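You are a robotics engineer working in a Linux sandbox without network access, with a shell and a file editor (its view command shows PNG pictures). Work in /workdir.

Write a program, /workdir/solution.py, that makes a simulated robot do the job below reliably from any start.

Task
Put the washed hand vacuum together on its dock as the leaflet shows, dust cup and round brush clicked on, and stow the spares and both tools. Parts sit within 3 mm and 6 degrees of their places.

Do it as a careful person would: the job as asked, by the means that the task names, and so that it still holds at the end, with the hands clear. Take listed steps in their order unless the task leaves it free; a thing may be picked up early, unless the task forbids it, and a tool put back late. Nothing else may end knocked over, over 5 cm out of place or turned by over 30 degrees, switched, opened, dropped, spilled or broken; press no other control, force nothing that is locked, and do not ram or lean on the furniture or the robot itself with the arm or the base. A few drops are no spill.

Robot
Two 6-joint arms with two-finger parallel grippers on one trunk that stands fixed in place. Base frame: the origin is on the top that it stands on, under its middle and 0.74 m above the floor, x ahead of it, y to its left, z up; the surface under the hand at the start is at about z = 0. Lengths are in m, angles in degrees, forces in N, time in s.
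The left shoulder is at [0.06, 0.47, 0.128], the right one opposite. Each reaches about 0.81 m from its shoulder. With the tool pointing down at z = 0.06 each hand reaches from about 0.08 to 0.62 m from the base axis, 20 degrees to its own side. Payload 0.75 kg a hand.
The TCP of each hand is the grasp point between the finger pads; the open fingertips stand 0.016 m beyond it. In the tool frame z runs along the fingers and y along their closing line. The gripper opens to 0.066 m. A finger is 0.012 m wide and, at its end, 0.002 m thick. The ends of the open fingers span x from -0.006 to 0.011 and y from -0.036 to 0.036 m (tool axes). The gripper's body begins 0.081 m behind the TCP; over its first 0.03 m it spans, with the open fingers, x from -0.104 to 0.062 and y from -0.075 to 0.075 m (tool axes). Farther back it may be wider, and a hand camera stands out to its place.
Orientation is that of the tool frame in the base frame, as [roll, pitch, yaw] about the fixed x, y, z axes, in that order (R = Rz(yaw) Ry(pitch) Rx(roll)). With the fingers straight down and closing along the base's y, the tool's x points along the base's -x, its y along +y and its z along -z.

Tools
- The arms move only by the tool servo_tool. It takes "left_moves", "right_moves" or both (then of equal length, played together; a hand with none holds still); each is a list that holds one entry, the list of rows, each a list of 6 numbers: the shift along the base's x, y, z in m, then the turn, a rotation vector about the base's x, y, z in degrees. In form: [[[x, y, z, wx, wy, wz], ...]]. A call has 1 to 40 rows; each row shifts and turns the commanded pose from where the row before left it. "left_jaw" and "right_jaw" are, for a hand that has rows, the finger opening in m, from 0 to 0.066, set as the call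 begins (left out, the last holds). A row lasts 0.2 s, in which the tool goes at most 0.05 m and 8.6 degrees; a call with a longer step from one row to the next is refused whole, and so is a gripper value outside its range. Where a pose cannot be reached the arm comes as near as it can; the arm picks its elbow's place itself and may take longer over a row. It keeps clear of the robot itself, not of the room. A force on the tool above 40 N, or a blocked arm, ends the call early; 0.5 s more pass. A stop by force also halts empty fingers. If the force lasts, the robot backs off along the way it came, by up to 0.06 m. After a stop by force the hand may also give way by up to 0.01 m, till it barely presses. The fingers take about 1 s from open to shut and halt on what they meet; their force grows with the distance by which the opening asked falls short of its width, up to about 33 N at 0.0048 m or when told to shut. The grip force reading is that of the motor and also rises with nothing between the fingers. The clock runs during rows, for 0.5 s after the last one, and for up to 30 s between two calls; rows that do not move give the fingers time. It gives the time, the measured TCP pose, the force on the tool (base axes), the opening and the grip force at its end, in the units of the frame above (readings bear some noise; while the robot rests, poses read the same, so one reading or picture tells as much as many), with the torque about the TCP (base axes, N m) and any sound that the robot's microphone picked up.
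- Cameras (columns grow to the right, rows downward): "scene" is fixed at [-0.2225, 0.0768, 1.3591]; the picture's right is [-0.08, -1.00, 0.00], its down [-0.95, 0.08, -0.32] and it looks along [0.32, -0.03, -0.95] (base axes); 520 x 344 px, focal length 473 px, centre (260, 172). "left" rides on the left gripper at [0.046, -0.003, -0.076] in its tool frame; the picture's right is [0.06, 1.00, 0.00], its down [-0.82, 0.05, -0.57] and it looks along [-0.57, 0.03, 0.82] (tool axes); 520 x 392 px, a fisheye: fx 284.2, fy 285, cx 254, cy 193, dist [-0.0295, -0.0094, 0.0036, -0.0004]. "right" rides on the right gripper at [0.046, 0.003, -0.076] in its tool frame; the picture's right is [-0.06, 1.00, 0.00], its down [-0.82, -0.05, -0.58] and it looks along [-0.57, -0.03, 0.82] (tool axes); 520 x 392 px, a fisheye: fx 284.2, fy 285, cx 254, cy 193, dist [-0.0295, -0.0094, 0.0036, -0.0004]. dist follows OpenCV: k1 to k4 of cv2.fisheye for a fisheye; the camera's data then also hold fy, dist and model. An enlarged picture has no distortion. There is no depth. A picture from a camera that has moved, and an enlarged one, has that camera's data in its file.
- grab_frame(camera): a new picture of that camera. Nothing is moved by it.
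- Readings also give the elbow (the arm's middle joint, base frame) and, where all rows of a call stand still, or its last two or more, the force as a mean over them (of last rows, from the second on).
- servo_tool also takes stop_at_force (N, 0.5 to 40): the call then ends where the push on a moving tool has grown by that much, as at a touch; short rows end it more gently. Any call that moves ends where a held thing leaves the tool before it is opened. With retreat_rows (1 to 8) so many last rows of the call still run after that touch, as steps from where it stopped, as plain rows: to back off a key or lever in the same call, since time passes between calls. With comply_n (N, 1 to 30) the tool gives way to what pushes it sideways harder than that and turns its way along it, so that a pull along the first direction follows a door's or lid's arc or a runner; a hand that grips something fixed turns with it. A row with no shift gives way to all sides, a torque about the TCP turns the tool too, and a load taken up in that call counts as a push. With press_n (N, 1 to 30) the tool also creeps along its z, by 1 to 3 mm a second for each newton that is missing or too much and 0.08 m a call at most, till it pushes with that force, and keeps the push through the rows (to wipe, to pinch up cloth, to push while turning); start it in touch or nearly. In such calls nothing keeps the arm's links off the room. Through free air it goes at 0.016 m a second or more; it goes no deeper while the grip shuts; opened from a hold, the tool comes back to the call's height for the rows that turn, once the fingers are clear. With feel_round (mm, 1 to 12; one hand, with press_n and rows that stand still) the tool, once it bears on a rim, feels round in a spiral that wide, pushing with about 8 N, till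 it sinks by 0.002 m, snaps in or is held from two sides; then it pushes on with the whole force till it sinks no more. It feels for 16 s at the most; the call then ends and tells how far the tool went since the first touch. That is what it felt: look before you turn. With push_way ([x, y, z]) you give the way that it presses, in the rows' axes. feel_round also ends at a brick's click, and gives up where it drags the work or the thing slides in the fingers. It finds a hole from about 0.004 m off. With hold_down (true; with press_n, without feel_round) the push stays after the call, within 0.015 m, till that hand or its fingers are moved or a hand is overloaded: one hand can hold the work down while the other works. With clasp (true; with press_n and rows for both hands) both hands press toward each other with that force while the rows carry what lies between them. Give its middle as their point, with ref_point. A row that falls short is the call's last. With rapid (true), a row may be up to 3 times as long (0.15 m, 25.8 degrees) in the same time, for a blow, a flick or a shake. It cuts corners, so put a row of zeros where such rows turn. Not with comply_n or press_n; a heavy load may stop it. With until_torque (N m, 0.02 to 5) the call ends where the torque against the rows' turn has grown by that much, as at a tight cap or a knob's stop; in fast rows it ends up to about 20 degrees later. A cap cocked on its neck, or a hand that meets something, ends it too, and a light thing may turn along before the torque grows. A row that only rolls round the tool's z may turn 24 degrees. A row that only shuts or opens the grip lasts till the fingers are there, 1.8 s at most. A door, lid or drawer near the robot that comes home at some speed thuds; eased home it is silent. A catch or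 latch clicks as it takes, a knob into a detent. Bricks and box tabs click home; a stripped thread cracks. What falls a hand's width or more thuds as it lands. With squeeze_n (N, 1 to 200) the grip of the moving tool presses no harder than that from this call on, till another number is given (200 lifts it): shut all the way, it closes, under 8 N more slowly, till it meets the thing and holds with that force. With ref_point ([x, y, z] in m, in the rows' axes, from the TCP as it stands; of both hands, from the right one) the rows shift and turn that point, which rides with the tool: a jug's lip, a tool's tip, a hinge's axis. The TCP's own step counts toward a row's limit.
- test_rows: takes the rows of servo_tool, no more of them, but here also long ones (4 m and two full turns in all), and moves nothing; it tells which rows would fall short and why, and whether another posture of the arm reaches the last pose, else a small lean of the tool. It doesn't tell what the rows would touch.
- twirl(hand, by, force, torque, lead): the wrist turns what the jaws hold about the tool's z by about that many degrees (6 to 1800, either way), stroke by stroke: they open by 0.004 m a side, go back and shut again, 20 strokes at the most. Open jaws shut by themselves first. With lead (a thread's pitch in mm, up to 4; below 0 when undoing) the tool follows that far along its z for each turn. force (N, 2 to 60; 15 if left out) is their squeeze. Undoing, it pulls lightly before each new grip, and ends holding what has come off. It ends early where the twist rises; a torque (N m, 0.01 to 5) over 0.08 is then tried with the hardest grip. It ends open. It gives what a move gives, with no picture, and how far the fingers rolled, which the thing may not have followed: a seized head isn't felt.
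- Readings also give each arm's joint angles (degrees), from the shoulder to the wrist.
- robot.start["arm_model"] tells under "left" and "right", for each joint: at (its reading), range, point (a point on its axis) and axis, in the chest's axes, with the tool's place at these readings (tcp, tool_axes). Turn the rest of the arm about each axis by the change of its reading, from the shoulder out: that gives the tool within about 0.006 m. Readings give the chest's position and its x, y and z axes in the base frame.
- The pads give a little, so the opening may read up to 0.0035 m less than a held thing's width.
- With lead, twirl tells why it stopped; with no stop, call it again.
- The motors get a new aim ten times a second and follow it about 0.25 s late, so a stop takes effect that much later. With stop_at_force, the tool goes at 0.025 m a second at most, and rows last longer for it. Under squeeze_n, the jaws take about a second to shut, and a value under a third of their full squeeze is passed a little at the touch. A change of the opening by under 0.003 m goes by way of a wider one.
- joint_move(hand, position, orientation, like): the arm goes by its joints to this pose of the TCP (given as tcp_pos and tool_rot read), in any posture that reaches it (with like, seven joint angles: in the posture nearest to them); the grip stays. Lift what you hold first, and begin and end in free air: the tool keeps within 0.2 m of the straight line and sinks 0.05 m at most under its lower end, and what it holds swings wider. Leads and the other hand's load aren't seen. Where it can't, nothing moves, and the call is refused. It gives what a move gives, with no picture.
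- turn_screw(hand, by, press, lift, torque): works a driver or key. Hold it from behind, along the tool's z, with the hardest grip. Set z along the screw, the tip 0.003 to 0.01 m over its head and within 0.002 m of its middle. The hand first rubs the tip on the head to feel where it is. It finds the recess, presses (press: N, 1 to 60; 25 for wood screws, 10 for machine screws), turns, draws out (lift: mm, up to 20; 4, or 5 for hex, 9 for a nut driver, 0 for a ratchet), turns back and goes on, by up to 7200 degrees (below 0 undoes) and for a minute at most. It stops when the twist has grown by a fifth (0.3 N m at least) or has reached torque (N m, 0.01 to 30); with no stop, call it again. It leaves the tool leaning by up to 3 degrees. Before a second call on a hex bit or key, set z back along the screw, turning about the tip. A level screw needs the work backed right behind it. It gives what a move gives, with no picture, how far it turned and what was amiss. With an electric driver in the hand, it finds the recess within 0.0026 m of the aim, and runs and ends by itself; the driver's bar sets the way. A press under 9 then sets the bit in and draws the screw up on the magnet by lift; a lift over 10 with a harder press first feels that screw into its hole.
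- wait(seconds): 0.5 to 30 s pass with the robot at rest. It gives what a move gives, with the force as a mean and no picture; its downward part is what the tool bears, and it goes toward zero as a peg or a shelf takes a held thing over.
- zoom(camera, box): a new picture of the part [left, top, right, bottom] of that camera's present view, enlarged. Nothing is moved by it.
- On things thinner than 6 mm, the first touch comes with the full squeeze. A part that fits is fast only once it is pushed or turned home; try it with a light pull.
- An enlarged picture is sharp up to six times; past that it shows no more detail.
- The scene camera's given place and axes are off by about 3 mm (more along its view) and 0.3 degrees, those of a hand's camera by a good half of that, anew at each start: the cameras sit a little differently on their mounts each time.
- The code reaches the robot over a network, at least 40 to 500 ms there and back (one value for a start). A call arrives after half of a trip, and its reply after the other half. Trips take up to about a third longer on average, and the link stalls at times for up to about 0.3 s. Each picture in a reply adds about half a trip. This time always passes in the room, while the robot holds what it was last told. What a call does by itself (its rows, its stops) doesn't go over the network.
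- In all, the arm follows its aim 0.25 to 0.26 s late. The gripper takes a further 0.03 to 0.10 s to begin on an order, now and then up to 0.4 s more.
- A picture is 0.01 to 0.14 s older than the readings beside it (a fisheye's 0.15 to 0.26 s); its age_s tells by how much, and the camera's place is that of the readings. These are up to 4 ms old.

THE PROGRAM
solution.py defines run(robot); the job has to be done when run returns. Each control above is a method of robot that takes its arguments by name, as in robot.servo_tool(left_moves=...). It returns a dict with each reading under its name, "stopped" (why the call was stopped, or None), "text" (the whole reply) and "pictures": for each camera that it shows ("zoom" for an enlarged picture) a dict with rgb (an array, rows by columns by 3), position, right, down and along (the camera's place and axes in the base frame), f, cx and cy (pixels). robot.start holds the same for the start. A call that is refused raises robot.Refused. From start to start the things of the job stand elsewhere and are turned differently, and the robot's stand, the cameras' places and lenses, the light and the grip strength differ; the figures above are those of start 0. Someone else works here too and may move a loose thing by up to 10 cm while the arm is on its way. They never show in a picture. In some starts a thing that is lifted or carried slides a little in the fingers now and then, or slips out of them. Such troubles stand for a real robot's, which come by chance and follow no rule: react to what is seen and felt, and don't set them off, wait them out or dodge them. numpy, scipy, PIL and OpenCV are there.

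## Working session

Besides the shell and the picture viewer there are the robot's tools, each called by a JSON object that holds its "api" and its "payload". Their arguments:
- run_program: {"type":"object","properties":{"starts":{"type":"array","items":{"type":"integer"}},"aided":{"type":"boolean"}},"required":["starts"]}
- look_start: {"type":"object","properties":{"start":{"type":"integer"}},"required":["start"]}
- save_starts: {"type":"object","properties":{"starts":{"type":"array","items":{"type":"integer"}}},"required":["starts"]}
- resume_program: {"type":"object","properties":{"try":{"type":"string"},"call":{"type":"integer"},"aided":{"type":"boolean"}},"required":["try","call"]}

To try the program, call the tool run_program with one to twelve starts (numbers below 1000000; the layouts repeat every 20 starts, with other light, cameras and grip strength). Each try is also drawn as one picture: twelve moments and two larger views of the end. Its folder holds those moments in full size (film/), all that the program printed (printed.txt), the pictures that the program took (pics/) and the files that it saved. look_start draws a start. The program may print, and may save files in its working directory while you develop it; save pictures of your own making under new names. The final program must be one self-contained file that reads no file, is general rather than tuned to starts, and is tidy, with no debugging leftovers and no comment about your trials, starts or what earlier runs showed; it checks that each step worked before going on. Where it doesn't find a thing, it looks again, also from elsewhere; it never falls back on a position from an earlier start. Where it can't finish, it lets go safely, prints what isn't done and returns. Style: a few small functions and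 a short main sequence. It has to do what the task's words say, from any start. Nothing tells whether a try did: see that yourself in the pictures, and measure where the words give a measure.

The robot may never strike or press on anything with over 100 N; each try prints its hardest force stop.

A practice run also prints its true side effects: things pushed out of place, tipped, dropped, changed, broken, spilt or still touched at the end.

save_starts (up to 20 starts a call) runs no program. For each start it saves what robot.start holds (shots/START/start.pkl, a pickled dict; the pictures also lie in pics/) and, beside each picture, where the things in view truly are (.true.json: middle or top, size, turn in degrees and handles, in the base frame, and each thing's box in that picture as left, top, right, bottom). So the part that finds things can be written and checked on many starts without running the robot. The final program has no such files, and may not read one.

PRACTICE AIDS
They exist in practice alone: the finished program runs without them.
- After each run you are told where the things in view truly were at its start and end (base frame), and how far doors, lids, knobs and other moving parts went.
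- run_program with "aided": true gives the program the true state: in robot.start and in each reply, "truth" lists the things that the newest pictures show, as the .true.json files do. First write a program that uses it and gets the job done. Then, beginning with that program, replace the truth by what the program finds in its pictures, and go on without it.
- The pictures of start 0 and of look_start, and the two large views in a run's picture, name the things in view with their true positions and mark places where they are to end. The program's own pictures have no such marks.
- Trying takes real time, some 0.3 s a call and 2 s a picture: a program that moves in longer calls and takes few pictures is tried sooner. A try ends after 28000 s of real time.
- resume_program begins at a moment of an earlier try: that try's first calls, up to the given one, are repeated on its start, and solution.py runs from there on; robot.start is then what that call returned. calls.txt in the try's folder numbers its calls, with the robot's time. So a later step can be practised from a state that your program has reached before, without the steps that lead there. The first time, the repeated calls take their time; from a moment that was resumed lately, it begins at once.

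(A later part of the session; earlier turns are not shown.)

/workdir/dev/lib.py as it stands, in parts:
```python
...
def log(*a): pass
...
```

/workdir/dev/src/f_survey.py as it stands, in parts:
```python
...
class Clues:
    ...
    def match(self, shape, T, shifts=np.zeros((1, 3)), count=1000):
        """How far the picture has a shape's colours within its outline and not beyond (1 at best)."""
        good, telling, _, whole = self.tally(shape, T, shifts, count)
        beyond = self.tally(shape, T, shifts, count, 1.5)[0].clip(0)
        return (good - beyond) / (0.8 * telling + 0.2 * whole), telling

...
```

```bash
cd /workdir/dev; for f in build.py z_dev.py smoke.py ed.py lg show.py lib.py mos.py t_find.py dbg_find.py tests/aided.py tests/collect.py; do echo "#### $f"; cat $f; done; ls runs ../runs 2>/dev/null | tail -20; ls /workdir
```

```text
#### build.py
import sys,glob,re
src=''.join(open(f).read() for f in sorted(glob.glob('/workdir/dev/src/[a-y]_*.py')))
mode=sys.argv[1]
if mode=='final':
    src=''.join(l for l in src.splitlines(True) if not l.rstrip().endswith('#D'))
else:
    if mode!='dev': src+='\n'+open('/workdir/dev/tests/%s.py'%mode).read()
    src+=open('/workdir/dev/z_dev.py').read()
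compile(src,'solution.py','exec')
open('/workdir/solution.py','w').write(src); print(len(src.splitlines()),'lines')
#### z_dev.py

import pickle as _pickle, time as _time, traceback as _tb
np.set_printoptions(precision=2, suppress=True, linewidth=200)
NAMES={'charging dock':'dock','motor unit':'motor','scent disc':'disc','pleated filter':'filter','mesh guard':'guard','spare battery':'battery','crevice tool':'crevice','upholstery tool':'upholstery','dust cup':'cup','round dusting brush':'brush','leaflet':'leaflet'}
class _S: n=0; t=0; truth=[]; lines=[]; fits=[]; calls=[]; kept=[]
def log(*a):
    s=' '.join('%.2f'%x if isinstance(x,float) else str(x) for x in a)
    with open('log.txt','a') as f: f.write('%d t%.0f %s\n'%(_S.n,_S.t,s))
def keep(*a): _S.kept.append((_S.n,)+a)
def tpose(t): return pose([t['centre'][0],t['centre'][1],t['foot_top_z'][0]],[0,0,t['yaw']*DEG])
def truth_things(tr):
    return [Thing(NAMES[t['name']],tpose(t)@(LEAFLET_LEAN if t['name']=='leaflet' else np.eye(4))) for t in tr if t['name'] in NAMES]
def tru(kind):
    return ' | '.join('%s xyz %s yaw %s tilt %s foot %s'%(kind,np.round(np.array(t['centre'])*1000).astype(int).tolist(),t['yaw'],t['tilt'],round(t['foot_top_z'][0]*1000)) for t in _S.truth if NAMES.get(t['name'])==kind)
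class _Proxy:
    def __init__(s,r):
        s.r=r; s.start=r.start; s.Refused=r.Refused; _S.truth=r.start.get('truth') or []
        for k,p in (r.start.get('pictures') or {}).items(): p['tag']='000_'+k
    def __getattr__(s,name):
        def f(**kw):
            _S.n+=1
            r=getattr(s.r,name)(**kw)
            _S.t=r.get('t',_S.t) or _S.t
            if r.get('truth'): _S.truth=r['truth']
            for k,p in (r.get('pictures') or {}).items(): p['tag']='%03d_%s'%(_S.n,k)
            _S.calls.append((_S.n,name,kw,{k:v for k,v in r.items() if k!='pictures'}))
            if r.get('stopped'): log('STOPPED',r['stopped'])
            for k in r:
                if 'sound' in k or 'heard' in k: log('SOUND',k,r[k])
            return r
        return f
_vinit=View.__init__
def _vi(s,p,*a,**k): _vinit(s,p,*a,**k); s.tag=p.get('tag')
View.__init__=_vi
def _names(L):
    N={id(v):k for k,v in [*SHAPES.items(),*[(k,v) for k,v in globals().items() if isinstance(v,Shape)]]}
    return [(N.get(id(a)),b) for a,b in L]
_locate=locate
def locate(view,things,guess,doubt,others=(),**k):
    fit=_locate(view,things,guess,doubt,others,**k)
    _S.fits.append(dict(tag=view.tag,frame=view.frame.copy(),things=_names(things),guess=guess,doubt=doubt,others=_names(others),blockers=_names(view.blockers),balls=getattr(view,'balls',None),T=fit.T,score=fit.score,spread=fit.spread,count=fit.count,truth=_S.truth,k=k))
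    return fit
_run=run
def run(robot):
    t0=_time.time()
    try: _run(_Proxy(robot))
    except Exception:
        log(_tb.format_exc()); print(_tb.format_exc()[-600:])
    finally:
        _pickle.dump(dict(fits=_S.fits,calls=_S.calls,kept=_S.kept),open('out.pkl','wb'))
        print('calls',_S.n,'sim',round(_S.t),'real',round(_time.time()-t0),'cpu',round(_time.process_time()))
def dd(A,B): return step_between(A,B)/[MM,MM,MM,DEG,DEG,DEG]
def sd(C): return np.sqrt(abs(C.diagonal()))/[MM,MM,MM,DEG,DEG,DEG]
#### smoke.py
"""Kinematic stand-in: runs /workdir/solution.py (dev build) with locate stubbed."""
import sys,os,pickle,json,numpy as np
os.makedirs('/tmp/smoke',exist_ok=True); os.chdir('/tmp/smoke')
import lib
class R:
    class Refused(Exception): pass
    def __init__(s,st,G):
        s.G=G; s.start=pickle.load(open(f'/workdir/shots/{st}/start.pkl','rb')); s.start['truth']=lib.all_truth(st); s.s={k:v for k,v in s.start.items() if k!='pictures'}
        s.w=lib.World(s); s.C={a.name:a.forward(a.aim[None])[0][0] for a in s.w.arms}; s.R0={a.name:a.reading.copy() for a in s.w.arms}; s.R=dict(s.R0)
    def servo_tool(s,**k):
        import inspect; F={f.function:f.frame.f_locals for f in inspect.stack(0)}
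        heard='snap' if 'lower' in F and 'seat' in F and F['seat']['step'].clicks and F['lower']['asked']<-0.003 else None
        for a in s.w.arms:
            for row in k.get(a.name+'_moves',[[]])[0]:
                assert lib.norm(np.array(row[:3]))<=0.05 and lib.norm(np.array(row[3:]))<=8.6
                s.C[a.name]=lib.moved(s.C[a.name],np.array(row)*[1,1,1,*[lib.DEG]*3]); s.s['t']+=0.2
            if 'lower' in F and F['lower']['asked']<-0.0045: continue
            q=a.solve(s.C[a.name][None])[0]; T=s.R[a.name]=a.forward((q+lib.give(q)[0])[None])[0][0]
            s.s[a.name+'_tcp_pos']=list(T[:3,3]); s.s[a.name+'_tool_rot']=list(lib.Rotation.from_matrix(T[:3,:3]).as_euler('xyz',degrees=True))
            if a.name+'_jaw' in k: s.s[a.name+'_opening']=k[a.name+'_jaw'] or F['take']['hold'].width
        return dict(s.s,stopped=None,heard=heard)
    def wait(s,seconds): return dict(s.s,stopped=None)
    def grab_frame(s,camera):
        p=dict(s.start['pictures'][camera])
        if camera!='scene':
            M=s.R[camera]@lib.inv(s.R0[camera]); p['position']=lib.carry(M,np.array(p['position']))
            for k in('right','down','along'): p[k]=M[:3,:3]@p[k]
        return dict(pictures={camera:p},stopped=None)
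    def zoom(s,camera,box): return dict(pictures={'zoom':s.grab_frame(camera)['pictures'][camera]},stopped=None)
for st in sys.argv[1:]:
    if os.path.exists('log.txt'): os.remove('log.txt')
    G={}; exec(compile(open('/workdir/solution.py').read(),'/workdir/solution.py','exec'),G)
    G['_locate']=lambda view,things,guess,doubt,others=(),**k: G['Fit'](guess,0.7,doubt/10,100)
    G['run'](R(int(st),G))
#### ed.py
def sub(f,*pairs):
    f='/workdir/dev/'+f; s=open(f).read()
    for a,b in zip(pairs[::2],pairs[1::2]):
        assert s.count(a)==1,(s.count(a),a); s=s.replace(a,b)
    open(f,'w').write(s)
def between(f,a,b,new):
    f='/workdir/dev/'+f; s=open(f).read(); i=s.index(a); j=s.index(b,i) if b else len(s)
    open(f,'w').write(s[:i]+new+s[j:])
#### lg
#!/bin/bash
# lg RUN:START from to [pattern]
r=${1%:*}; s=${1#*:}; f=/workdir/runs/$(printf %03d $r)_start$s/log.txt
awk -v a=${2:-0} -v b=${3:-99999} '$1+0>=a && $1+0<=b' $f | grep -E "${4:-.}" | grep -vE "${5:-follow| way }" | sed -E 's/  +/ /g; s/\[ /[/g; s/ \]/]/g; s/ t[0-9]+ / /; s/([0-9]\.[0-9])[0-9]([] ])/\1\2/3g' | sed -E '/sight|grip|watch/ s/\] \[[^]]*\]/]/' | cut -c1-170
#### show.py
from lib import *
# show.py run cols scale call call ...
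o=loadrun(sys.argv[1]); ims=[]
for n in sys.argv[4:]:
    im=None
    for i,f in enumerate([f for f in o['fits'] if int(f['tag'][:f['tag'].index('_')])==int(n)]):
        im=draw(fview(f),unn(f['things']),f['T'],unn(f['others']),im=im,col=[(0,255,0),(255,0,255),(0,255,255),(255,255,0)][i%4])
        cv2.putText(im,'%s %s %.2f'%(n,f['things'][0][0],f['score']),(200,30+30*i),0,1,(0,0,255),2)
    if im is None:
        im=cv2.resize(cv2.imread(o['png'][int(n)]),None,fx=2,fy=2); cv2.putText(im,n,(200,30),0,1,(0,0,255),2)
    ims.append(im)
mont(ims,int(sys.argv[2]),'/tmp/m.png',float(sys.argv[3]))
#### lib.py
import sys,glob; sys.path.insert(0,'/workdir/dev')
from util import *
for _f in sorted(glob.glob('/workdir/dev/src/[a-y]_*.py')):
    exec(compile(open(_f).read(),_f,'exec'),globals())
NAMES={'charging dock':'dock','motor unit':'motor','scent disc':'disc','pleated filter':'filter','mesh guard':'guard','spare battery':'battery','crevice tool':'crevice','upholstery tool':'upholstery','dust cup':'cup','round dusting brush':'brush','leaflet':'leaflet'}
def tpose(t): return pose([t['centre'][0],t['centre'][1],t['foot_top_z'][0]],[0,0,t['yaw']*DEG])
def draw(view,things,T,others=(),k=2,im=None,col=(0,255,0),crop=None):
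    if im is None: im=cv2.resize((255*(view.rgb[...,::-1]/255)**0.75).astype(np.uint8),None,fx=k,fy=k,interpolation=cv2.INTER_CUBIC)
    P,D=edges_in_view(view,things,T,others); u=view.project(P)
    u=u[sample(view.free,u)>0.99] if len(u) else u
    for x,y in (u+0.5)*k-0.5:
        cv2.circle(im,(int(round(x)),int(round(y))),0 if k<2 else 1,col,-1)
    if crop and len(u):
        c=((u.max(0)+u.min(0))/2*k).astype(int); im=cv2.getRectSubPix(im,crop,(float(c[0]),float(c[1])))
    return im
def log(*a): pass
class Fake:
    def __init__(s,st): s.start=pickle.load(open(f'/workdir/shots/{st}/start.pkl','rb'))
def truth_things(tr):
    out=[]
    for t in tr:
        k=NAMES[t['name']]; out.append(Thing(k,tpose(t)@(LEAFLET_LEAN if k=='leaflet' else np.eye(4))))
    return out
def all_truth(st):
    seen={}
    for c in('scene','left','right'):
        for t in json.load(open(f'/workdir/shots/{st}/pics/000_{c}.true.json'))['things']: seen[t['name'],tuple(t['centre'])]=t
    return list(seen.values())
def shp(n): return SHAPES[n] if n in SHAPES else globals()[n]
def unn(L): return [(shp(n),T) for n,T in L]
def rundir(r):
    g=sorted(glob.glob(f'/workdir/runs/{r}' if 'start' in r else '/workdir/runs/%03d_start%s'%(int(r.split(':')[0]),r.split(':')[1]))); return g[-1]
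def loadrun(r):
    d=rundir(r); o=pickle.load(open(d+'/out.pkl','rb'))
    files=sorted([f for f in glob.glob(d+'/pics/*.png') if '/000_' not in f],key=lambda f:int(os.path.basename(f).split('_')[0]))
    o['png']=dict(zip([c[0] for c in o['calls'] if c[1] in('zoom','grab_frame')],files))
    for f in o['fits']: f['n']=int(f['tag'].split('_')[0]); f['png']=o['png'].get(f['n']) or f"{d}/pics/{f['tag']}.png"
    return o
def fview(f):
    v=View(loadpic(f['png'])); v.frame=f['frame']; v.blockers=unn(f['blockers'])
    if f.get('balls') is not None: v.balls=f['balls']
    return v
def dd(A,B): return step_between(A,B)/[MM,MM,MM,DEG,DEG,DEG]
def sd(C): return np.sqrt(abs(C.diagonal()))/[MM,MM,MM,DEG,DEG,DEG]
def tru(k): return ''
#### mos.py
from lib import *
class Mosaic:
    """Stand-in for the scene camera, from 36 tiles."""
    def __init__(s,r,tag):
        s.o=o=loadrun(r); k=[k for k in o['kept'] if k[1]==tag][0]; s.truth=k[2]; s.balls=k[3]; n=k[0]
        s.full=loadpic(o['png'][n]); s.reply=o['calls'][n-1][3]; s.count=0
        s.servo=[c[3] for c in o['calls'][:n] if c[1]=='servo_tool'][-1]
        f=f'/tmp/mos_{r}_{tag}.png'
        if not os.path.exists(f):
            big=np.zeros((344*6,520*6,3),np.uint8); big[:]=cv2.resize(s.full['rgb'],None,fx=6,fy=6,interpolation=cv2.INTER_CUBIC)
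            for i in range(n+1,n+37):
                p=loadpic(o['png'][i]); a=6*s.full['f']/p['f']
                M=np.array([[a,0,6*s.full['cx']-0.5-a*(p['cx']-0.5)],[0,a,6*s.full['cy']-0.5-a*(p['cy']-0.5)]])
                w=cv2.warpAffine(p['rgb'],M,big.shape[1::-1],flags=cv2.INTER_CUBIC,borderMode=cv2.BORDER_REPLICATE)
                m=cv2.warpAffine(np.ones(p['rgb'].shape[:2],np.float32),M,big.shape[1::-1])>0.2
                big[m]=(w[m]*(big[m].mean()/w[m].mean())).clip(0,255)
            cv2.imwrite(f,big)
        s.big=cv2.imread(f)
        s.start=pickle.load(open('/workdir/shots/%s/start.pkl'%r.split(':')[1],'rb'))
    def grab_frame(s,camera): return dict(pictures={camera:s.full})
    def zoom(s,camera,box):
        s.count+=1
        k=min(520/(box[2]-box[0]),344/(box[3]-box[1])); p=dict(s.full); p['f']=k*p['f']; p.pop('fy',None)
        p['cx']=260+k*(s.full['cx']-(box[0]+box[2])/2); p['cy']=172+k*(s.full['cy']-(box[1]+box[3])/2); a=k/6
        M=np.array([[a,0,p['cx']-0.5-a*(6*s.full['cx']-0.5)],[0,a,p['cy']-0.5-a*(6*s.full['cy']-0.5)]])
        p['rgb']=cv2.warpAffine(s.big if a>0.7 else cv2.GaussianBlur(s.big,(0,0),0.45/a),M,(520,344),flags=cv2.INTER_CUBIC,borderMode=cv2.BORDER_REPLICATE)
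        return dict(pictures={'zoom':p})
RUNS=['16:%d'%s for s in(20,21,22,23,24,25,26,27,28,49)]
#### t_find.py
from mos import *
import lib,time
np.set_printoptions(precision=0)
LOG=[]
lib.log=lambda *a: LOG.append(' '.join('%.2f'%x if isinstance(x,(float,np.floating)) else str(x) for x in a))
tag=sys.argv[1]; verbose=os.environ.get('V','').split()
for r in sys.argv[2:] or RUNS:
    m=Mosaic(r,tag); w=World(m)
    for a in w.arms: a.read(m.servo)
    v=w.look(); t0=time.time(); print(r,end=' ')
    for kind in STOCK:
        t=Thing(kind,None); LOG.clear(); merit,T=search(w,w.look,v,t)
        if kind in verbose: print('\n'+'\n'.join(LOG))
        if T is None: print('|',kind[:3],'NONE',end=' '); continue
        t.T=T; tr=[x for x in m.truth if NAMES[x['name']]==kind] or [dict(x,centre=x['centre']-np.array([0.025,0,0])*(kind=='leaflet')) for x in all_truth(r[3:]) if NAMES[x['name']]==kind]
        if tr:
            x=min(tr,key=lambda x:norm(t.middle-x['centre'])); e=norm(t.middle-x['centre'])/MM; le=abs(lean_of(T)/DEG-x['tilt']) if kind!='leaflet' else 0
            ye=0 if t.shape.round or x['tilt']>10 and kind!='leaflet' else abs((yaw_of(T)/DEG-x['yaw']+90)%(360 if kind=='dock' else 180)-90)
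        else: e=le=ye=999
        print('|',kind[:3],'%.2f'%merit,end=' ')
        if e>15 or le>6 or ye>5: print('BAD(%d,%d,%d)'%(e,le,ye),end=' ')
        if merit>0.62: w.things.append(t)
    print('t %.0f z %d'%(time.time()-t0,m.count))
    c=Clues(w,v); ex,_=paint(v,c.table,w.placed())
    im=v.rgb[...,::-1].astype(np.uint8).copy(); im[cv2.Canny((ex*19).astype(np.uint8),5,10)>0]=(0,255,0); im[c.odds[...,:-1].max(-1)>0.5]=(255,0,255)
    cv2.imwrite('/tmp/f_%s.png'%r,im)
#### dbg_find.py
from mos import *
import lib
np.set_printoptions(precision=0)
ims=[]
for spec in sys.argv[1:]:
    r,tag,kind=spec.split(','); m=Mosaic(r,tag); w=World(m)
    for a in w.arms: a.read(m.servo)
    v=w.look(); tr=truth_things(m.truth)+[t for t in truth_things(all_truth(r[3:])) if t.kind=='leaflet']
    for t in tr:
        if STOCK.index(t.kind)<STOCK.index(kind):
            t.T=locate(w.look(t.bounds(0.02)),[(t.shape,np.eye(4))],t.T,doubt_of(5,0.1,0.1,1)).T; w.things.append(t)
    t=[t for t in tr if t.kind==kind][0]; wide=Clues(w,v); rests=rests_of(t); spots=ground(w,wide.table); T0=t.T; mid=t.middle
    n,p=wide.rank(t.shape,rests,spots[::7] if t.shape.radius>0.1 else spots); good=np.flatnonzero(norm((p-T0[:3,3])[:,:2])<0.015+0.1*t.shape.reach)
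    print(spec,'rank',good[:3],len(n),'first',p[:1]/MM,T0[:3,3]/MM,'match at truth %.2f'%wide.match(t.shape,T0)[0][0],wide.table.min(0)/MM,wide.table.max(0)/MM)
    c=Clues(w,w.look(t.bounds(0.02)),wide); L=[]
    lib.log=lambda *a: L.append((a[2]+0.4*a[4],' '.join('%.2f'%x if isinstance(x,(float,np.floating)) else str(x) for x in a)))
    appraise(w,c,t,T0,rests[0].doubt); print(' TRUE',L.pop()[1])
    merit,T=identify(w,c,t,rests,spots[norm((spots-T0[:3,3])[:,:2])<0.02+0.15*t.shape.reach]); print('\n'.join(l[1] for l in sorted(L)[::-1][:3]))
    ims.append(draw(c.view,[(t.shape,np.eye(4))],T if T is not None else T0,w.placed()))
    col=int(np.bincount(t.shape.skin[:,4].astype(int)).argmax())
    ims.append(cv2.resize(np.dstack([c.odds[...,col]*127+128]*2+[np.isfinite(c.depth)*128]).astype(np.uint8),None,fx=2,fy=2))
mont(ims,4,'/tmp/m.png',0.45)
#### tests/aided.py
def survey(w):
    for arm in w.arms: park(w,arm)
    w.robot.grab_frame(camera='scene'); keep('truth',_S.truth,[a.body() for a in w.arms])
    new=truth_things(_S.truth); dock=w.one('dock')
    for t,raw in zip(new,[t for t in _S.truth if t['name'] in NAMES]):
        old=min([o for o in w.things if o.kind==t.kind],key=lambda o:norm((o.T-t.T)[:3,3]))
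        if norm((old.T-t.T)[:3,3])>4*MM or (raw['tilt']>3 and t.kind!='leaflet'): log('MOVED',t.kind,dd(old.T,t.T),raw['tilt'])
        if t.kind=='dock':
            for o in w.on_dock()[1:]: o.T=t.T@inv(old.T)@o.T
        if not old.seated: old.T=t.T; old.tilt=raw['tilt']
def run(robot):
    w=World(robot); w.things=truth_things(_S.truth)
    for arm in w.arms: park(w,arm)
    robot.grab_frame(camera='scene')
    w.things+=[t for t in truth_things(_S.truth) if min(norm((o.T-t.T)[:3,3]) for o in w.things)>0.01 and sum(o.kind==t.kind for o in w.things)<1+(t.kind=='filter')]
    done=[]
    for step in STEPS:
        ok=False
        if step.x==0 and False in done: done.append(False); continue
        for attempt in range(4):
            try:
                survey(w)
                if any(getattr(t,'tilt',0)>10 for t in w.things if t.kind==step.kind): break
                ok=advance(w,step)
                if ok: break
            except Trouble as e:
                log('TROUBLE',e); print(step.kind,e)
                for arm in w.arms:
                    arm.look()
                    try:
                        if arm.refuge is not None: arm.go(arm.refuge,8*MM)
                        if arm.load:
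                            survey(w); S=free_spots(w,arm.load,range(0,360,45)); c=pose_costs(w,arm,[holding_at(arm,s,0) for s in S],OPEN,0.04,[arm.load]); set_down(w,arm,S[c.argmin()])
                    except Trouble as e: log('TROUBLE2',e)
        done.append(ok)
    survey(w); print(done)
#### tests/collect.py
def mosaic(w,tag):
    for arm in w.arms: park(w,arm)
    w.robot.grab_frame(camera='scene'); keep(tag,_S.truth,[a.body() for a in w.arms])
    for y in range(6):
        for x in range(6):
            w.robot.zoom(camera='scene',box=[min(x*87,433),min(y*57,286),min(x*87,433)+87,min(y*57,286)+58])
def run(robot):
    w=World(robot); w.things=truth_things(_S.truth)
    for arm in w.arms: park(w,arm)
    robot.grab_frame(camera='scene')
    w.things+=[t for t in truth_things(_S.truth) if min(norm((o.T-t.T)[:3,3]) for o in w.things)>0.01 and sum(o.kind==t.kind for o in w.things)<1+(t.kind=='filter')]
    mosaic(w,'before')
    for arm in w.arms:
        s=np.sign(arm.shoulder[1])
        for x,y in((0.42,0.22),(0.3,0.05),(0.12,0.1)):
            try:
                travel(w,arm,viewpoint(w,arm,np.array([[x,y*s,0.03]]),w.things,0.34,55)); v=arm.look(); keep('hand',_S.truth,arm.name,v.frame.copy())
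                sight(w,arm,v,w.on_dock(),FIRST_SLACK); log('error',arm.error[:6]/DEG,arm.error[6:12]/MM,arm.error[12:]/DEG)
            except Trouble as e: log('TROUBLE',e)
        park(w,arm)
    rng=np.random.default_rng(int(abs(w.arms[0].shoulder[1]*1e6+w.one('dock').T[0,3]*1e5)))
    kinds=list(rng.permutation(list(GRIPS))[:3])
    for kind in kinds:
        try:
            robot.grab_frame(camera='scene')
            for t in truth_things(_S.truth):
                old=min([o for o in w.things if o.kind==t.kind]or[t],key=lambda o:norm((o.T-t.T)[:3,3])); old.T=t.T
            part=w.one(kind)
            if part is None: continue
            h=min(holds(w,part,part.T),key=lambda h:h.cost); arm=h.arm
            take(w,part,h); up=rng.uniform(0.02,0.16)
            arm.go(moved(arm.tool,UP*up)); arm.unload()
            d=unit((np.array([0.25,0,0])-arm.tool[:3,3])*[1,1,0])*0.012
            arm.send([[*d,0,0,0]]*4,**{arm.name+'_jaw':0.066}); arm.aim=arm.q
            park(w,arm); robot.wait(seconds=3); robot.grab_frame(camera='scene'); log('DROP',up+0.04,part.T[:3,3]/MM,tru(kind))
            robot.wait(seconds=10); robot.grab_frame(camera='scene'); log('LATER',tru(kind))
        except Trouble as e:
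            log('TROUBLE',e)
            for arm in w.arms:
                if arm.refuge is not None: arm.go(arm.refuge,8*MM)
                park(w,arm)
    keep('kinds',kinds)
    mosaic(w,'after')
015_start0
015_start1
015_start10
015_start11
015_start3
015_start4
015_start5
015_start6
015_start8
015_start9
016_start20
016_start21
016_start22
016_start23
016_start24
016_start25
016_start26
016_start27
016_start28
016_start49
dev
pics
runs
shots
solution.py
start0
```

View /workdir/start0/pics/000_scene.png

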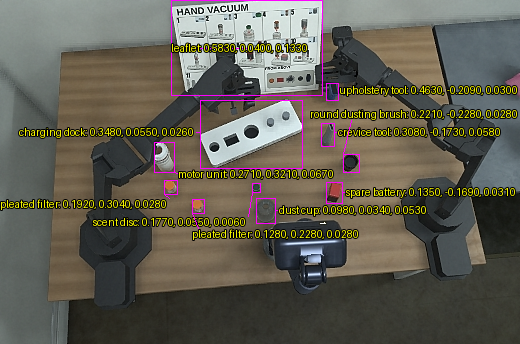

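```bash
cd /workdir/dev; for d in ../runs/01[345]_start*; do echo "== $d"; grep -E "TROUBLE|SOUND|STOPPED" $d/log.txt | grep -v snap | cut -c1-140 | head -8; grep " grip " $d/log.txt | sed -E 's/\[ +/[/; s/ +/ /g' | python3 -c "
import sys,re
for l in sys.stdin:
    m=re.match(r'(\d+) t\d+ grip (\S+) (\d+) \[([^\]]*)\]',l)
    v=[float(x) for x in m[4].split()]
    if float(m[2])<0.36 or max(map(abs,v[:3]))>5 or max(map(abs,v[3:]))>5: print('   ',m[1],m[2],v)
" | head -8; done 2>&1 | head -120
```

```text
== ../runs/013_start0
== ../runs/013_start11
== ../runs/013_start14
== ../runs/013_start7
== ../runs/014_start14
57 t80 TROUBLE the disc is not where it was
194 t226 TROUBLE the disc does not go in
331 t380 TROUBLE the disc does not go in
494 t559 TROUBLE the disc does not go in
== ../runs/014_start2
203 t228 STOPPED stopped in row 3 (left hand): the held thing left the tool; the commanded pose is now the measured one
203 t228 TROUBLE the disc slipped out of the fingers
213 t248 TROUBLE the disc is not where it was
221 t260 TROUBLE the disc is not where it was
229 t273 TROUBLE the disc is not where it was
== ../runs/014_start7
219 t372 TROUBLE the motor is not where it was
220 t372 TROUBLE2 the pose is out of reach
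254 t446 SOUND heard thud
== ../runs/015_start0
476 t670 STOPPED stopped in row 5 (right hand): the force on the tool passed its limit at 40 N (the readings are from after the stop); the c
490 t686 STOPPED stopped in row 5 (right hand): the force on the tool passed its limit at 40 N (the readings are from after the stop); the c
491 t687 STOPPED stopped in row 5 (right hand): the force on the tool passed its limit at 40 N (the readings are from after the stop); the c
495 t691 STOPPED stopped in row 5 (right hand): the force on the tool passed its limit at 40 N (the readings are from after the stop); the c
497 t694 STOPPED stopped in row 4 (right hand): the force on the tool passed its limit at 40 N (the readings are from after the stop); the c
498 t696 STOPPED stopped in row 4 (right hand): the force on the tool passed its limit at 40 N (the readings are from after the stop); the c
499 t697 STOPPED stopped in row 5 (right hand): the force on the tool passed its limit at 41 N (the readings are from after the stop); the c
500 t698 STOPPED stopped in row 5 (right hand): the force on the tool passed its limit at 41 N (the readings are from after the stop); the c
    353 0.74 [0.28, -0.72, -7.87, -0.62, -0.37, -0.28]
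    465 0.53 [1.82, -7.58, 0.61, -5.2, -0.89, -1.08]
    469 0.58 [3.2, -8.25, 1.23, -5.39, -2.22, -0.2]
    576 0.51 [5.96, -2.61, 3.9, 0.38, -3.21, 0.2]
    584 0.61 [0.69, -7.26, 2.36, -5.99, -0.86, 0.58]
    599 0.25 [0.22, -2.86, 3.64, -1.9, 0.49, -0.06]
    603 0.28 [0.79, -4.72, 4.32, -3.47, -0.23, 0.59]
    607 0.25 [0.12, -2.72, 4.35, -1.92, 0.46, 0.32]
== ../runs/015_start1
== ../runs/015_start10
139 t205 TROUBLE the guard is not where it was
260 t378 TROUBLE the brush is not where it was
== ../runs/015_start11
69 t108 STOPPED stopped in row 9 (left hand): the held thing left the tool; the commanded pose is now the measured one
69 t108 SOUND heard thud
69 t108 TROUBLE the disc slipped out of the fingers
359 t561 TROUBLE the battery slipped out of the fingers
361 t562 STOPPED stopped in row 1 (right hand): the held thing left the tool; the commanded pose is now the measured one
== ../runs/015_start3
241 t391 TROUBLE the filter does not go in
421 t676 TROUBLE the filter does not go in
586 t937 TROUBLE the filter does not go in
739 t1172 TROUBLE the filter does not go in
== ../runs/015_start4
== ../runs/015_start5
93 t144 TROUBLE the motor is not where it was
    25 0.35 [-0.24, 1.67, 0.3, 0.93, -0.1, 0.05]
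    42 0.59 [-0.92, 2.57, -6.3, 1.09, 0.43, 0.08]
== ../runs/015_start6
84 t132 TROUBLE the disc slipped out of the fingers
86 t133 STOPPED stopped in row 1 (left hand): the held thing left the tool; the commanded pose is now the measured one
94 t152 TROUBLE the disc is not where it was
103 t167 TROUBLE the disc is not where it was
112 t182 TROUBLE the disc is not where it was
== ../runs/015_start8
106 t169 TROUBLE the motor is not where it was
== ../runs/015_start9
177 t193 TROUBLE the motor does not go in
182 t206 TROUBLE2 there is no clear way
186 t210 SOUND heard thud
188 t211 TROUBLE the motor is not where it was
192 t214 TROUBLE2 there is no clear way
210 t237 TROUBLE the motor slipped out of the fingers
218 t250 SOUND heard thud
219 t254 SOUND heard thud
    23 0.64 [-0.71, 0.69, -5.22, 0.02, 0.26, 0.24]
    35 0.29 [-0.96, 2.01, 2.69, 1.29, 0.7, -0.7]
    38 0.30 [-2.16, 3.78, 1.22, 2.3, 1.45, -0.07]
    41 0.26 [-0.32, 1.49, -0.68, 1.34, 0.68, 0.52]
    51 0.28 [0.89, 0.95, -0.67, 1.11, 0.04, 0.6]
    55 0.27 [0.88, 2.23, 1.09, 1.4, 0.03, 0.04]
    59 0.27 [2.06, -0.23, 0.22, 0.18, -0.58, 0.12]
    69 0.27 [2.02, 0.18, -2.45, 0.44, -0.42, 0.27]
```

```bash
cd /workdir/dev; ./lg 15:0 425 500 | head -60; echo; ./lg 15:9 10 60 | head -50
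```

```text
425 down 0.58 [0.01 -0.2 2.2 -0.1 -0.0 0.2] [0.8 0.1 3.7]
426 down -1.73 [-0. -0.61 0.3 -0.2 -0.1 0.2] [-0.2 -1. 8.1]
427 down -3.63 [0.44 -0.9 0.1 -0.3 -0.1 0.1] [0. -0.3 12.8]
428 grip 0.87 43 [1.49 -1.2 -0.4 -1.0 -0.8 -0.0]
428 sight left dock 0.84 107 [3.39 -0.7 0.6 -0.3 -0.7 0.4]
429 sight right dock 0.78 72 [0.1 0.28 -0.2 -0.0 -0.0 0.0]
429 watch 0.61 43 [0.45 -0.3 -0.0 0.2 0.2 0.0] ray [0.5 0.6 -0.5]
429 in? [-0.05 -1.37 0.0 -1.0 -0.1 -0.2] [0. -0.3 12.8] filter xyz [307, 170, 35] yaw 140.0 tilt 1 foot 8
431 opened [-0.4 -1. 0. -0.26 -0.1 0.06]
434 sight right dock 0.79 82 [-0.16 -0.1 0.1 0. 0.0 -0.0]
434 watch 0.85 75 [0.36 -0.9 0.3 0.1 0.0 0.2] ray [0.5 0.6 -0.5]
434 END [0.36 -0.98 0.3 0.1 0.0 0.2] filter xyz [307, 170, 36] yaw 140.0 tilt 0 foot 8
437 ===== crevice 2.89 right 0.01 40.00
440 sight right crevice 0.76 102 [-13.57 -4.2 -6.4 -0.4 0.8 -0.0]
441 at [-11.51 -2.51 32.9 -0. -0.2 0.2] crevice xyz [308, -173, 58] yaw 11.0 tilt 0 foot 0
442 sight right crevice 0.73 144 [1.77 -0.4 0.1 0.3 -0.1 -0.2]
443 at [-5.03 -1.54 11.6 0.0 0.0 0.3] crevice xyz [308, -173, 58] yaw 11.0 tilt 0 foot 0
444 sight right crevice 0.72 183 [0.79 -0.4 1.1 0.1 -0.1 0.3]
445 at [-1.17 -0. 0.11 0. 0.1 0.0] crevice xyz [308, -173, 58] yaw 11.0 tilt 0 foot 0
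446 sight right crevice 0.75 188 [0.73 -0.0 0.3 0. -0.1 -0.0]
447 at [0.86 0.07 -0.0 0.0 -0.4 -0.1] crevice xyz [308, -173, 58] yaw 11.0 tilt 0 foot 0
448 closed 10.10 [0.66 -0.2 -0.5 0. -0.1 -0.1] [-2.8 -4.9 0.3]
450 grip 0.79 150 [0.36 -0.2 -0.2 0.0 -0.0 -0.1]
450 lifted 10.10 [0.24 0.0 -0.5 -0.0 0.1 0.0] crevice xyz [309, -174, 97] yaw 10.0 tilt 0 foot 39
452 sight right dock 0.28 351 [-4.52 19.4 10.9 4.8 0.7 2.5]
452 viewpoint (30, 0, 0.04, 0) 0.85 0.85
454 sight left dock 0.60 846 [-1.02 4.6 -0.6 1.3 -0.0 -0.0]
457 grip 0.64 127 [-0.38 -1.9 0.1 -0.4 -0.1 0.1]
457 sight right dock 0.53 79 [-0.92 6.1 1.8 1.8 -0.1 3.1]
458 sight left dock 0.52 220 [-0.2 0.39 0.1 -0.0 -0.0 0.2]
458 watch 0.23 101 [1.09 -9.0 -5.4 1.2 0.6 0.3] ray [0.8 -0.4 -0.3]
461 grip 0.57 141 [-0.76 -4.0 0.3 -2.5 0.3 0.1]
461 sight right dock 0.52 77 [-0.79 0.9 -0.6 0.0 0.1 0.0]
462 sight left dock 0.54 227 [0.12 -0.3 0.1 0.0 -0.0 0.0]
462 watch 0.16 69 [-0.57 8.2 2.5 -1.3 0.1 -0.3] ray [0.8 -0.4 -0.3]
462 over [0.34 -2.58 41.8 -1.5 -0.1 0.1] crevice xyz [368, -16, 110] yaw 110.0 tilt 5 foot 51
465 grip 0.53 143 [1.82 -7.5 0.6 -5.2 -0.8 -1.0]
465 sight right dock 0.52 72 [1.64 1.0 -0.3 0.0 -0.2 -0.2]
466 sight left dock 0.53 228 [-0.03 0.1 0.0 0.0 -0.0 0.0]
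466 watch 0.20 99 [-0.28 -6.1 -2.6 1.4 -0.2 0.0] ray [0.8 -0.4 -0.3]
466 over [0.91 -1.72 42.6 -3.1 -1.0 -1.1] crevice xyz [367, -13, 111] yaw 110.0 tilt 7 foot 51
469 grip 0.58 87 [3.2 -8.25 1.2 -5.3 -2.2 -0.2]
469 sight right dock 0.51 65 [1.77 0.9 -0.7 -0.0 -0.2 -0.2]
470 sight left dock 0.52 230 [-0.14 0.2 0.0 -0.0 0.0 0.0]
470 watch 0.21 97 [0.22 -5.7 -0.1 1.6 -0.4 -0.0] ray [0.8 -0.4 -0.3]
470 over [3.31 -2.58 44.7 -3.3 -2.4 -0.2] crevice xyz [367, -12, 111] yaw 111.0 tilt 6 foot 52
476 STOPPED stopped in row 5 (right hand): the force on the tool passed its limit at 40 N (the readings are from after the stop); the commanded pose is now the measured o
478 lined [1.9 7.04 44.2 2.23 -1.2 -0.1]
479 down 40.20 [1.17 3.5 44.1 0.6 -1.0 -0.0] [-6.8 -4. 22.3]
480 grip 0.60 79 [3.69 -1.4 1.4 -1.2 -2.5 -0.4]
480 sight right dock 0.53 56 [1.34 0.9 -0.6 0.0 -0.1 -0.2]
481 sight left dock 0.53 236 [0.07 -0.0 -0.0 0.0 -0.0 -0.0]
481 watch 0.28 100 [3.36 -11.8 -4.1 -0.1 1.5 0.7] ray [0.8 -0.4 -0.3]
481 in? [4. 1.35 46.19 -0.6 -3.4 -0.2] [-6.8 -4. 22.3] crevice xyz [366, -11, 110] yaw 111.0 tilt 5 foot 51
484 grip 0.60 79 [0.14 -0.7 -0.2 -0.6 -0.2 -0.2]
484 sight right dock 0.53 55 [0.14 1.6 0.7 0.3 0.1 -0.1]
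485 sight left dock 0.51 235 [0.1 -0.19 -0.2 -0.0 -0. -0.0]
485 watch 0.25 98 [1. -8.16 -2.1 1.3 0.5 0.7] ray [0.8 -0.4 -0.3]
485 over [4.63 -0.2 45.47 0.3 -2.3 -0.1] crevice xyz [367, -12, 110] yaw 112.0 tilt 2 foot 52
488 grip 0.61 81 [-0.12 -0.8 0.0 -0.2 0.2 0.2]

10 at [-0.36 -0.5 11.36 -0.1 0.3 -0.4] motor xyz [308, 426, 67] yaw 111.0 tilt 0 foot 0
11 sight left motor 0.64 330 [-0.06 0.2 -0.0 0.1 -0.0 -0.0]
12 at [0.42 -0.34 -0.7 0.0 0.2 0.1] motor xyz [308, 426, 67] yaw 111.0 tilt 0 foot 0
13 sight left motor 0.67 320 [0.17 0.8 -0.1 0.0 -0.0 -0.1]
13 at [0.37 -1.01 -0.6 -0.0 0.2 0.2] motor xyz [308, 426, 67] yaw 111.0 tilt 0 foot 0
14 closed 53.70 [0.47 -0.9 -1.1 -0.0 0.2 0.1] [0.8 0.4 10.5]
16 grip 0.71 323 [-0.13 -0.4 0.2 0.2 0.0 0.2]
16 lifted 53.70 [-0.14 0.5 -1.3 -0.3 -0.1 0.0] motor xyz [308, 426, 105] yaw 111.0 tilt 0 foot 39
18 sight left dock 0.94 75 [-8.59 12.1 0.2 1.9 1.9 1.2]
18 viewpoint (15, -10, 0, 15) 0.70 0.70
20 sight right dock 0.69 300 [-0.71 -3.7 -8.9 -1.6 -3.8 1.5]
23 grip 0.64 325 [-0.71 0.6 -5.2 0.0 0.2 0.2]
23 sight left dock 0.90 68 [-0.05 0.3 0.3 0.0 -0.1 0.1]
24 sight right dock 0.85 167 [-0.16 0.3 -0.0 0.0 -0.1 0.0]
24 watch 0.57 97 [-0.28 0.8 -0.5 1.2 -0.7 -0.0] ray [0.0 0.9 -0.2]
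26 grip 0.64 325 [0.11 0.0 -0.0 0.0 -0.0 0.1]
26 sight left dock 0.92 69 [0.08 -0.0 0.0 0.1 -0.0 0.0]
27 sight right dock 0.85 164 [0.03 -0.0 -0.0 0. -0. -0.]
27 watch 0.59 95 [-0.13 0.8 -0.1 0.7 -0.2 0.2] ray [0.0 0.9 -0.2]
27 over [-0.8 0.42 31.22 0.2 -0.1 0.4] motor xyz [238, 46, 105] yaw 61.0 tilt 0 foot 39
32 lined [-0.28 1.27 24.7 0.2 0.0 -0.1]
33 down 20.72 [0.57 -1.3 22.1 -0.3 -0.2 -0.1] [-0.8 1.2 1.]
34 down 18.10 [1.42 -3.0 22.1 -0.6 -0.3 -0.1] [0.9 -3.4 12.6]
35 grip 0.29 304 [-0.96 2.0 2.6 1.2 0.7 -0.7]
35 sight left dock 0.82 73 [0.22 -0.0 -0.0 0.2 -0.0 0.2]
36 sight right dock 0.83 144 [-0.2 -0.08 -0.2 -0.0 0. -0.0]
36 watch 0.38 72 [-1.12 4.3 -0.2 3.3 0.3 -0.0] ray [0.0 0.9 -0.3]
36 in? [0.08 1.29 22.0 1.4 0.1 -0.3] [0.9 -3.4 12.6] motor xyz [239, 45, 75] yaw 61.0 tilt 1 foot 8
38 grip 0.30 302 [-2.16 3.7 1.2 2.3 1.4 -0.0]
38 sight left dock 0.87 77 [-1.19 5.8 -0.2 2.2 0.2 -0.1]
39 sight right dock 0.81 168 [0.02 0.0 0.0 0.0 0.0 0.]
39 watch 0.33 102 [-1.84 4.7 -4.3 3.8 0.7 -0.1] ray [0.0 0.9 -0.2]
39 over [1.92 -4.4 33.94 -2.3 -0.2 0.3] motor xyz [240, 45, 86] yaw 62.0 tilt 1 foot 19
41 grip 0.26 305 [-0.32 1.4 -0.6 1.3 0.6 0.5]
41 sight left dock 0.80 75 [-0.55 -0.4 0.1 0.0 0.1 0.0]
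42 sight right dock 0.83 164 [0.01 -0.0 -0.0 0. 0. 0.]
42 watch 0.33 98 [-0.72 1.9 -1.9 2.5 0.2 0.] ray [0.0 0.9 -0.2]
42 over [0.59 -0.33 31.8 -0.1 -0.1 -0.0] motor xyz [239, 46, 84] yaw 61.0 tilt 0 foot 17
47 lined [-0.61 -0.28 26.8 -0.0 0.2 -0.0]
48 down 22.88 [0.78 -0.9 25.1 -0.2 -0.2 -0.0] [2.4 -3.8 -0.8]
49 down 21.16 [1. -1.24 22.1 -0.2 -0.0 -0.0] [-2.6 2.1 2.]
50 down 18.16 [1.92 -2.2 22.2 -0.4 -0.2 -0.0] [1. -1.7 10.8]
51 grip 0.28 305 [0.89 0.9 -0.6 1.1 0.0 0.6]
51 sight left dock 0.88 74 [0.39 0.5 -0.0 0.2 -0.1 0.1]
52 sight right dock 0.85 143 [0.15 0.0 0.0 0. -0.0 -0.]
52 watch 0.36 65 [-0.95 2.8 -0.0 2.5 0.0 0.] ray [0.0 0.9 -0.3]
52 in? [0.66 0.07 22.0 0.8 0.1 -0.2] [1. -1.7 10.8] motor xyz [240, 44, 75] yaw 61.0 tilt 0 foot 8
55 grip 0.27 304 [0.88 2.2 1.0 1.4 0.0 0.0]
55 sight left dock 0.82 76 [-0.91 2.1 -0.1 1.1 0.2 -0.1]
56 sight right dock 0.81 168 [0.01 0.0 0.1 0.0 -0.0 0.0]
```

```bash
cd /workdir/dev; cat > stats.py <<'E'
import sys,glob,re,collections,numpy as np
S=collections.defaultdict(list)
for r in sys.argv[1:]:
  for d in sorted(glob.glob('/workdir/runs/%03d_start*'%int(r))):
    kind=None
    for l in open(d+'/log.txt'):
        w=l.split()
        if len(w)<4: continue
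        if w[2]=='=====': kind=w[3]
        elif w[2] in('grip','watch'): S[w[2],kind].append(float(w[3]))
        elif w[2]=='sight': S['sight',w[4]].append(float(w[5]))
for k in sorted(S,key=str): print(k,len(S[k]),np.round(np.percentile(S[k],[0,3,10,25,50,90]),2))
E
python3 stats.py 15
```

```text
('grip', 'battery') 34 [0.73 0.74 0.75 0.77 0.78 0.86]
('grip', 'brush') 23 [0.72 0.72 0.73 0.76 0.78 0.81]
('grip', 'crevice') 70 [0.2  0.23 0.28 0.53 0.6  0.7 ]
('grip', 'cup') 28 [0.38 0.4  0.42 0.43 0.46 0.53]
('grip', 'disc') 40 [0.63 0.65 0.7  0.73 0.75 0.81]
('grip', 'filter') 160 [0.53 0.56 0.62 0.63 0.66 0.76]
('grip', 'guard') 22 [0.52 0.54 0.6  0.63 0.7  0.75]
('grip', 'motor') 66 [0.25 0.26 0.26 0.28 0.59 0.7 ]
('grip', 'upholstery') 34 [0.01 0.01 0.24 0.85 0.87 0.9 ]
('sight', 'battery') 48 [0.6  0.62 0.64 0.66 0.78 0.88]
('sight', 'brush') 21 [0.31 0.5  0.65 0.69 0.71 0.84]
('sight', 'crevice') 36 [0.57 0.6  0.61 0.68 0.73 0.78]
('sight', 'cup') 61 [0.15 0.3  0.36 0.41 0.47 0.66]
('sight', 'disc') 43 [0.   0.   0.75 0.8  0.82 0.87]
('sight', 'dock') 589 [0.   0.   0.48 0.65 0.75 0.9 ]
('sight', 'filter') 68 [0.42 0.6  0.63 0.65 0.68 0.73]
('sight', 'guard') 21 [0.05 0.31 0.52 0.54 0.56 0.67]
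('sight', 'motor') 408 [0.   0.29 0.5  0.57 0.63 0.72]
('sight', 'upholstery') 39 [0.09 0.14 0.37 0.77 0.83 0.92]
('watch', 'battery') 28 [0.58 0.58 0.64 0.66 0.7  0.75]
('watch', 'brush') 23 [0.29 0.56 0.73 0.78 0.8  0.82]
('watch', 'crevice') 66 [0.15 0.17 0.18 0.2  0.29 0.76]
('watch', 'cup') 28 [0.42 0.43 0.45 0.47 0.5  0.53]
('watch', 'disc') 36 [0.   0.   0.   0.69 0.83 0.9 ]
('watch', 'filter') 152 [0.36 0.69 0.72 0.73 0.75 0.8 ]
('watch', 'guard') 22 [0.49 0.49 0.58 0.62 0.68 0.76]
('watch', 'motor') 65 [0.01 0.04 0.31 0.32 0.49 0.68]
('watch', 'upholstery') 30 [0.68 0.72 0.74 0.77 0.8  0.86]
```

```bash
cd /workdir/dev; for s in 1 4; do grep -B4 -A8 "heard snap" ../runs/015_start$s/log.txt | grep -vE "follow| way |sight| grip " | sed -E 's/  +/ /g; s/\[ /[/g' | cut -c1-150; done; grep -h " END " ../runs/015_start*/log.txt | sed -E 's/  +/ /g; s/\[ /[/g' | python3 -c "
import sys,re,collections,numpy as np
S=collections.defaultdict(list)
for l in sys.stdin:
    m=re.match(r'\d+ t\d+ END \[([^\]]*)\] (\w+)',l)
    if m: S[m[2]].append([float(x) for x in m[1].split()])
for k,v in S.items(): print(k,len(v),np.round(np.mean(v,0),1),np.round(abs(np.array(v)).max(0),1))
"
```

```text
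241 t322 lined [-0.27 0.85 8.12 0.2 0.01 0.12]
242 t324 down 4.12 [-0.18 0.34 5.42 -0.02 0.18 0.07] [0. -2.3 3. ]
243 t325 down 1.42 [-0.69 0.1 2.03 -0.1 0.13 0.18] [1.8 -3.1 4.3]
244 t326 SOUND heard snap
244 t326 down -1.97 [0.98 -1.38 0.86 -0.23 -0.36 -0.59] [2.8 -2.8 9.6]
246 t326 watch 0.49 208 [0.35 1.36 -1.13 0.69 -0.19 -1.26] [0.17 0.31 0.17 0.26 0.17 1.76] ray [0.43 0.78 -0.45]
246 t326 in? [0.27 0.44 0.2 0.48 -0.26 -1.31] [2.8 -2.8 9.6] snap cup xyz [332, 50, 186] yaw 95.0 tilt 1 foot 133
248 t329 opened [0.6 -0.5 0.3 -0.23 -0.13 0.52]
--
287 t389 down 8.73 [-0.04 0.62 10.22 0.18 0.03 -0.07] [4.5 -9.4 3.6]
288 t390 down 6.22 [0. 0.44 8.13 0.09 -0.02 -0.06] [4.2 -8.8 2.6]
289 t391 down 4.13 [-0.07 -0.45 4.74 -0.11 -0.04 -0. ] [1.8 -4.4 1.2]
290 t392 down 0.74 [-0.53 -0.29 2.04 -0.16 0.02 -0.07] [3.8 -5.4 2.5]
291 t393 SOUND heard snap
291 t393 down -1.96 [0.26 -0.88 0.66 -0.38 -0.19 0.03] [0.4 -1.6 7.3]
293 t393 watch 0.76 137 [0.21 1.08 -0.05 -0.68 0.22 0.81] [0.17 0.28 0.1 0.23 0.16 2.71] ray [0.45 0.8 -0.4 ]
293 t393 in? [0.1 0.01 0.12 -0.33 0.26 0.24] [0.4 -1.6 7.3] snap brush xyz [332, 50, 247] yaw 79.0 tilt 0 foot 218
295 t397 opened [-0.8 -0.7 -0.2 -0.12 0.19 -0.1 ]
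256 t358 lined [0.24 0.09 11.95 -0.11 -0.13 0.2 ]
257 t359 down 7.95 [0.2 0.64 5.94 0.02 0. -0.02] [-0.3 -1.2 2.4]
258 t360 down 3.95 [0.51 0.85 2.24 0.08 -0.06 0.03] [1.8 -2.3 2.7]
259 t361 SOUND heard snap
259 t361 down -0.05 [1.59 0.59 -0.25 0.05 -0.32 0.05] [4.1 -3.4 6.8]
261 t361 watch 0.45 206 [-0.82 -0.03 0.04 0.68 -0.1 0.28] [0.19 0.32 0.16 0.24 0.16 1.79] ray [0.46 0.79 -0.41]
261 t361 in? [0.68 1.18 0.02 0.83 -0.46 0.11] [4.1 -3.4 6.8] snap cup xyz [353, 25, 186] yaw 0.0 tilt 0 foot 133
263 t365 opened [-0.7 -1.4 0. -0.1 -0.08 -0.49]
--
303 t430 down 15.47 [0.48 0.42 15.28 0.01 -0.18 0.15] [5.2 9.6 3.5]
304 t432 down 11.47 [0.63 0.6 11.48 0.1 -0.23 0.15] [5.7 9.4 3.6]
305 t433 down 7.48 [0.02 0.61 6.69 0.11 -0.23 0.25] [4.6 8.1 3.2]
306 t434 down 3.48 [0.81 0.4 4.3 0.34 -0.2 -0.13] [2.6 5.2 0. ]
307 t435 SOUND heard snap
307 t435 down 0.30 [0.76 0.88 0.2 0.31 -0.26 0. ] [-0.1 -0.8 1.2]
309 t435 watch 0.70 140 [-0.29 -1.18 0.02 -0.16 -0.22 1.12] [0.11 0.28 0.14 0.23 0.17 2.67] ray [0.27 -0.79 -0.55]
309 t435 in? [0. 0.14 0.12 -0.37 0.07 1.05] [-0.1 -0.8 1.2] snap brush xyz [353, 26, 247] yaw 147.0 tilt 0 foot 218
311 t439 opened [-0.6 1.8 0.3 0.62 0.27 0.54]
motor 9 [ 0.1  0.  -0.2  0.2 -0.1 -0.2] [0.8 1.2 1.4 0.6 0.4 0.7]
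disc 6 [0. 0. 0. 0. 0. 0.] [0. 0. 0. 0. 0. 0.]
filter 13 [ 0.5  0.2  0.   0.1 -0.   0.1] [1.1 2.6 0.4 0.3 0.2 1.7]
guard 5 [ 0.1  0.3 -0.4  0.   0.  -0. ] [1.  1.4 0.6 0.2 0.4 0.3]
cup 5 [ 0.4  0.7  0.1  0.8 -0.4 -0. ] [0.4 0.8 0.2 1.1 0.6 1.1]
brush 5 [ 0.4 -0.1 -0.2 -0.1  0.1  0.2] [0.6 0.8 0.3 0.4 0.3 2.5]
battery 7 [ 1.3  0.6 -0.5  0.4 -0.8 -0.1] [2.2 1.7 0.6 0.7 2.  1.2]
crevice 7 [ 0.5 -0.2  0.3  0.  -0.2  0.2] [0.8 1.6 1.1 0.6 0.4 1.4]
upholstery 7 [-0.  -0.1  0.5 -0.2  0.1  0.1] [0.9 1.4 0.6 0.3 0.2 0.8]
```

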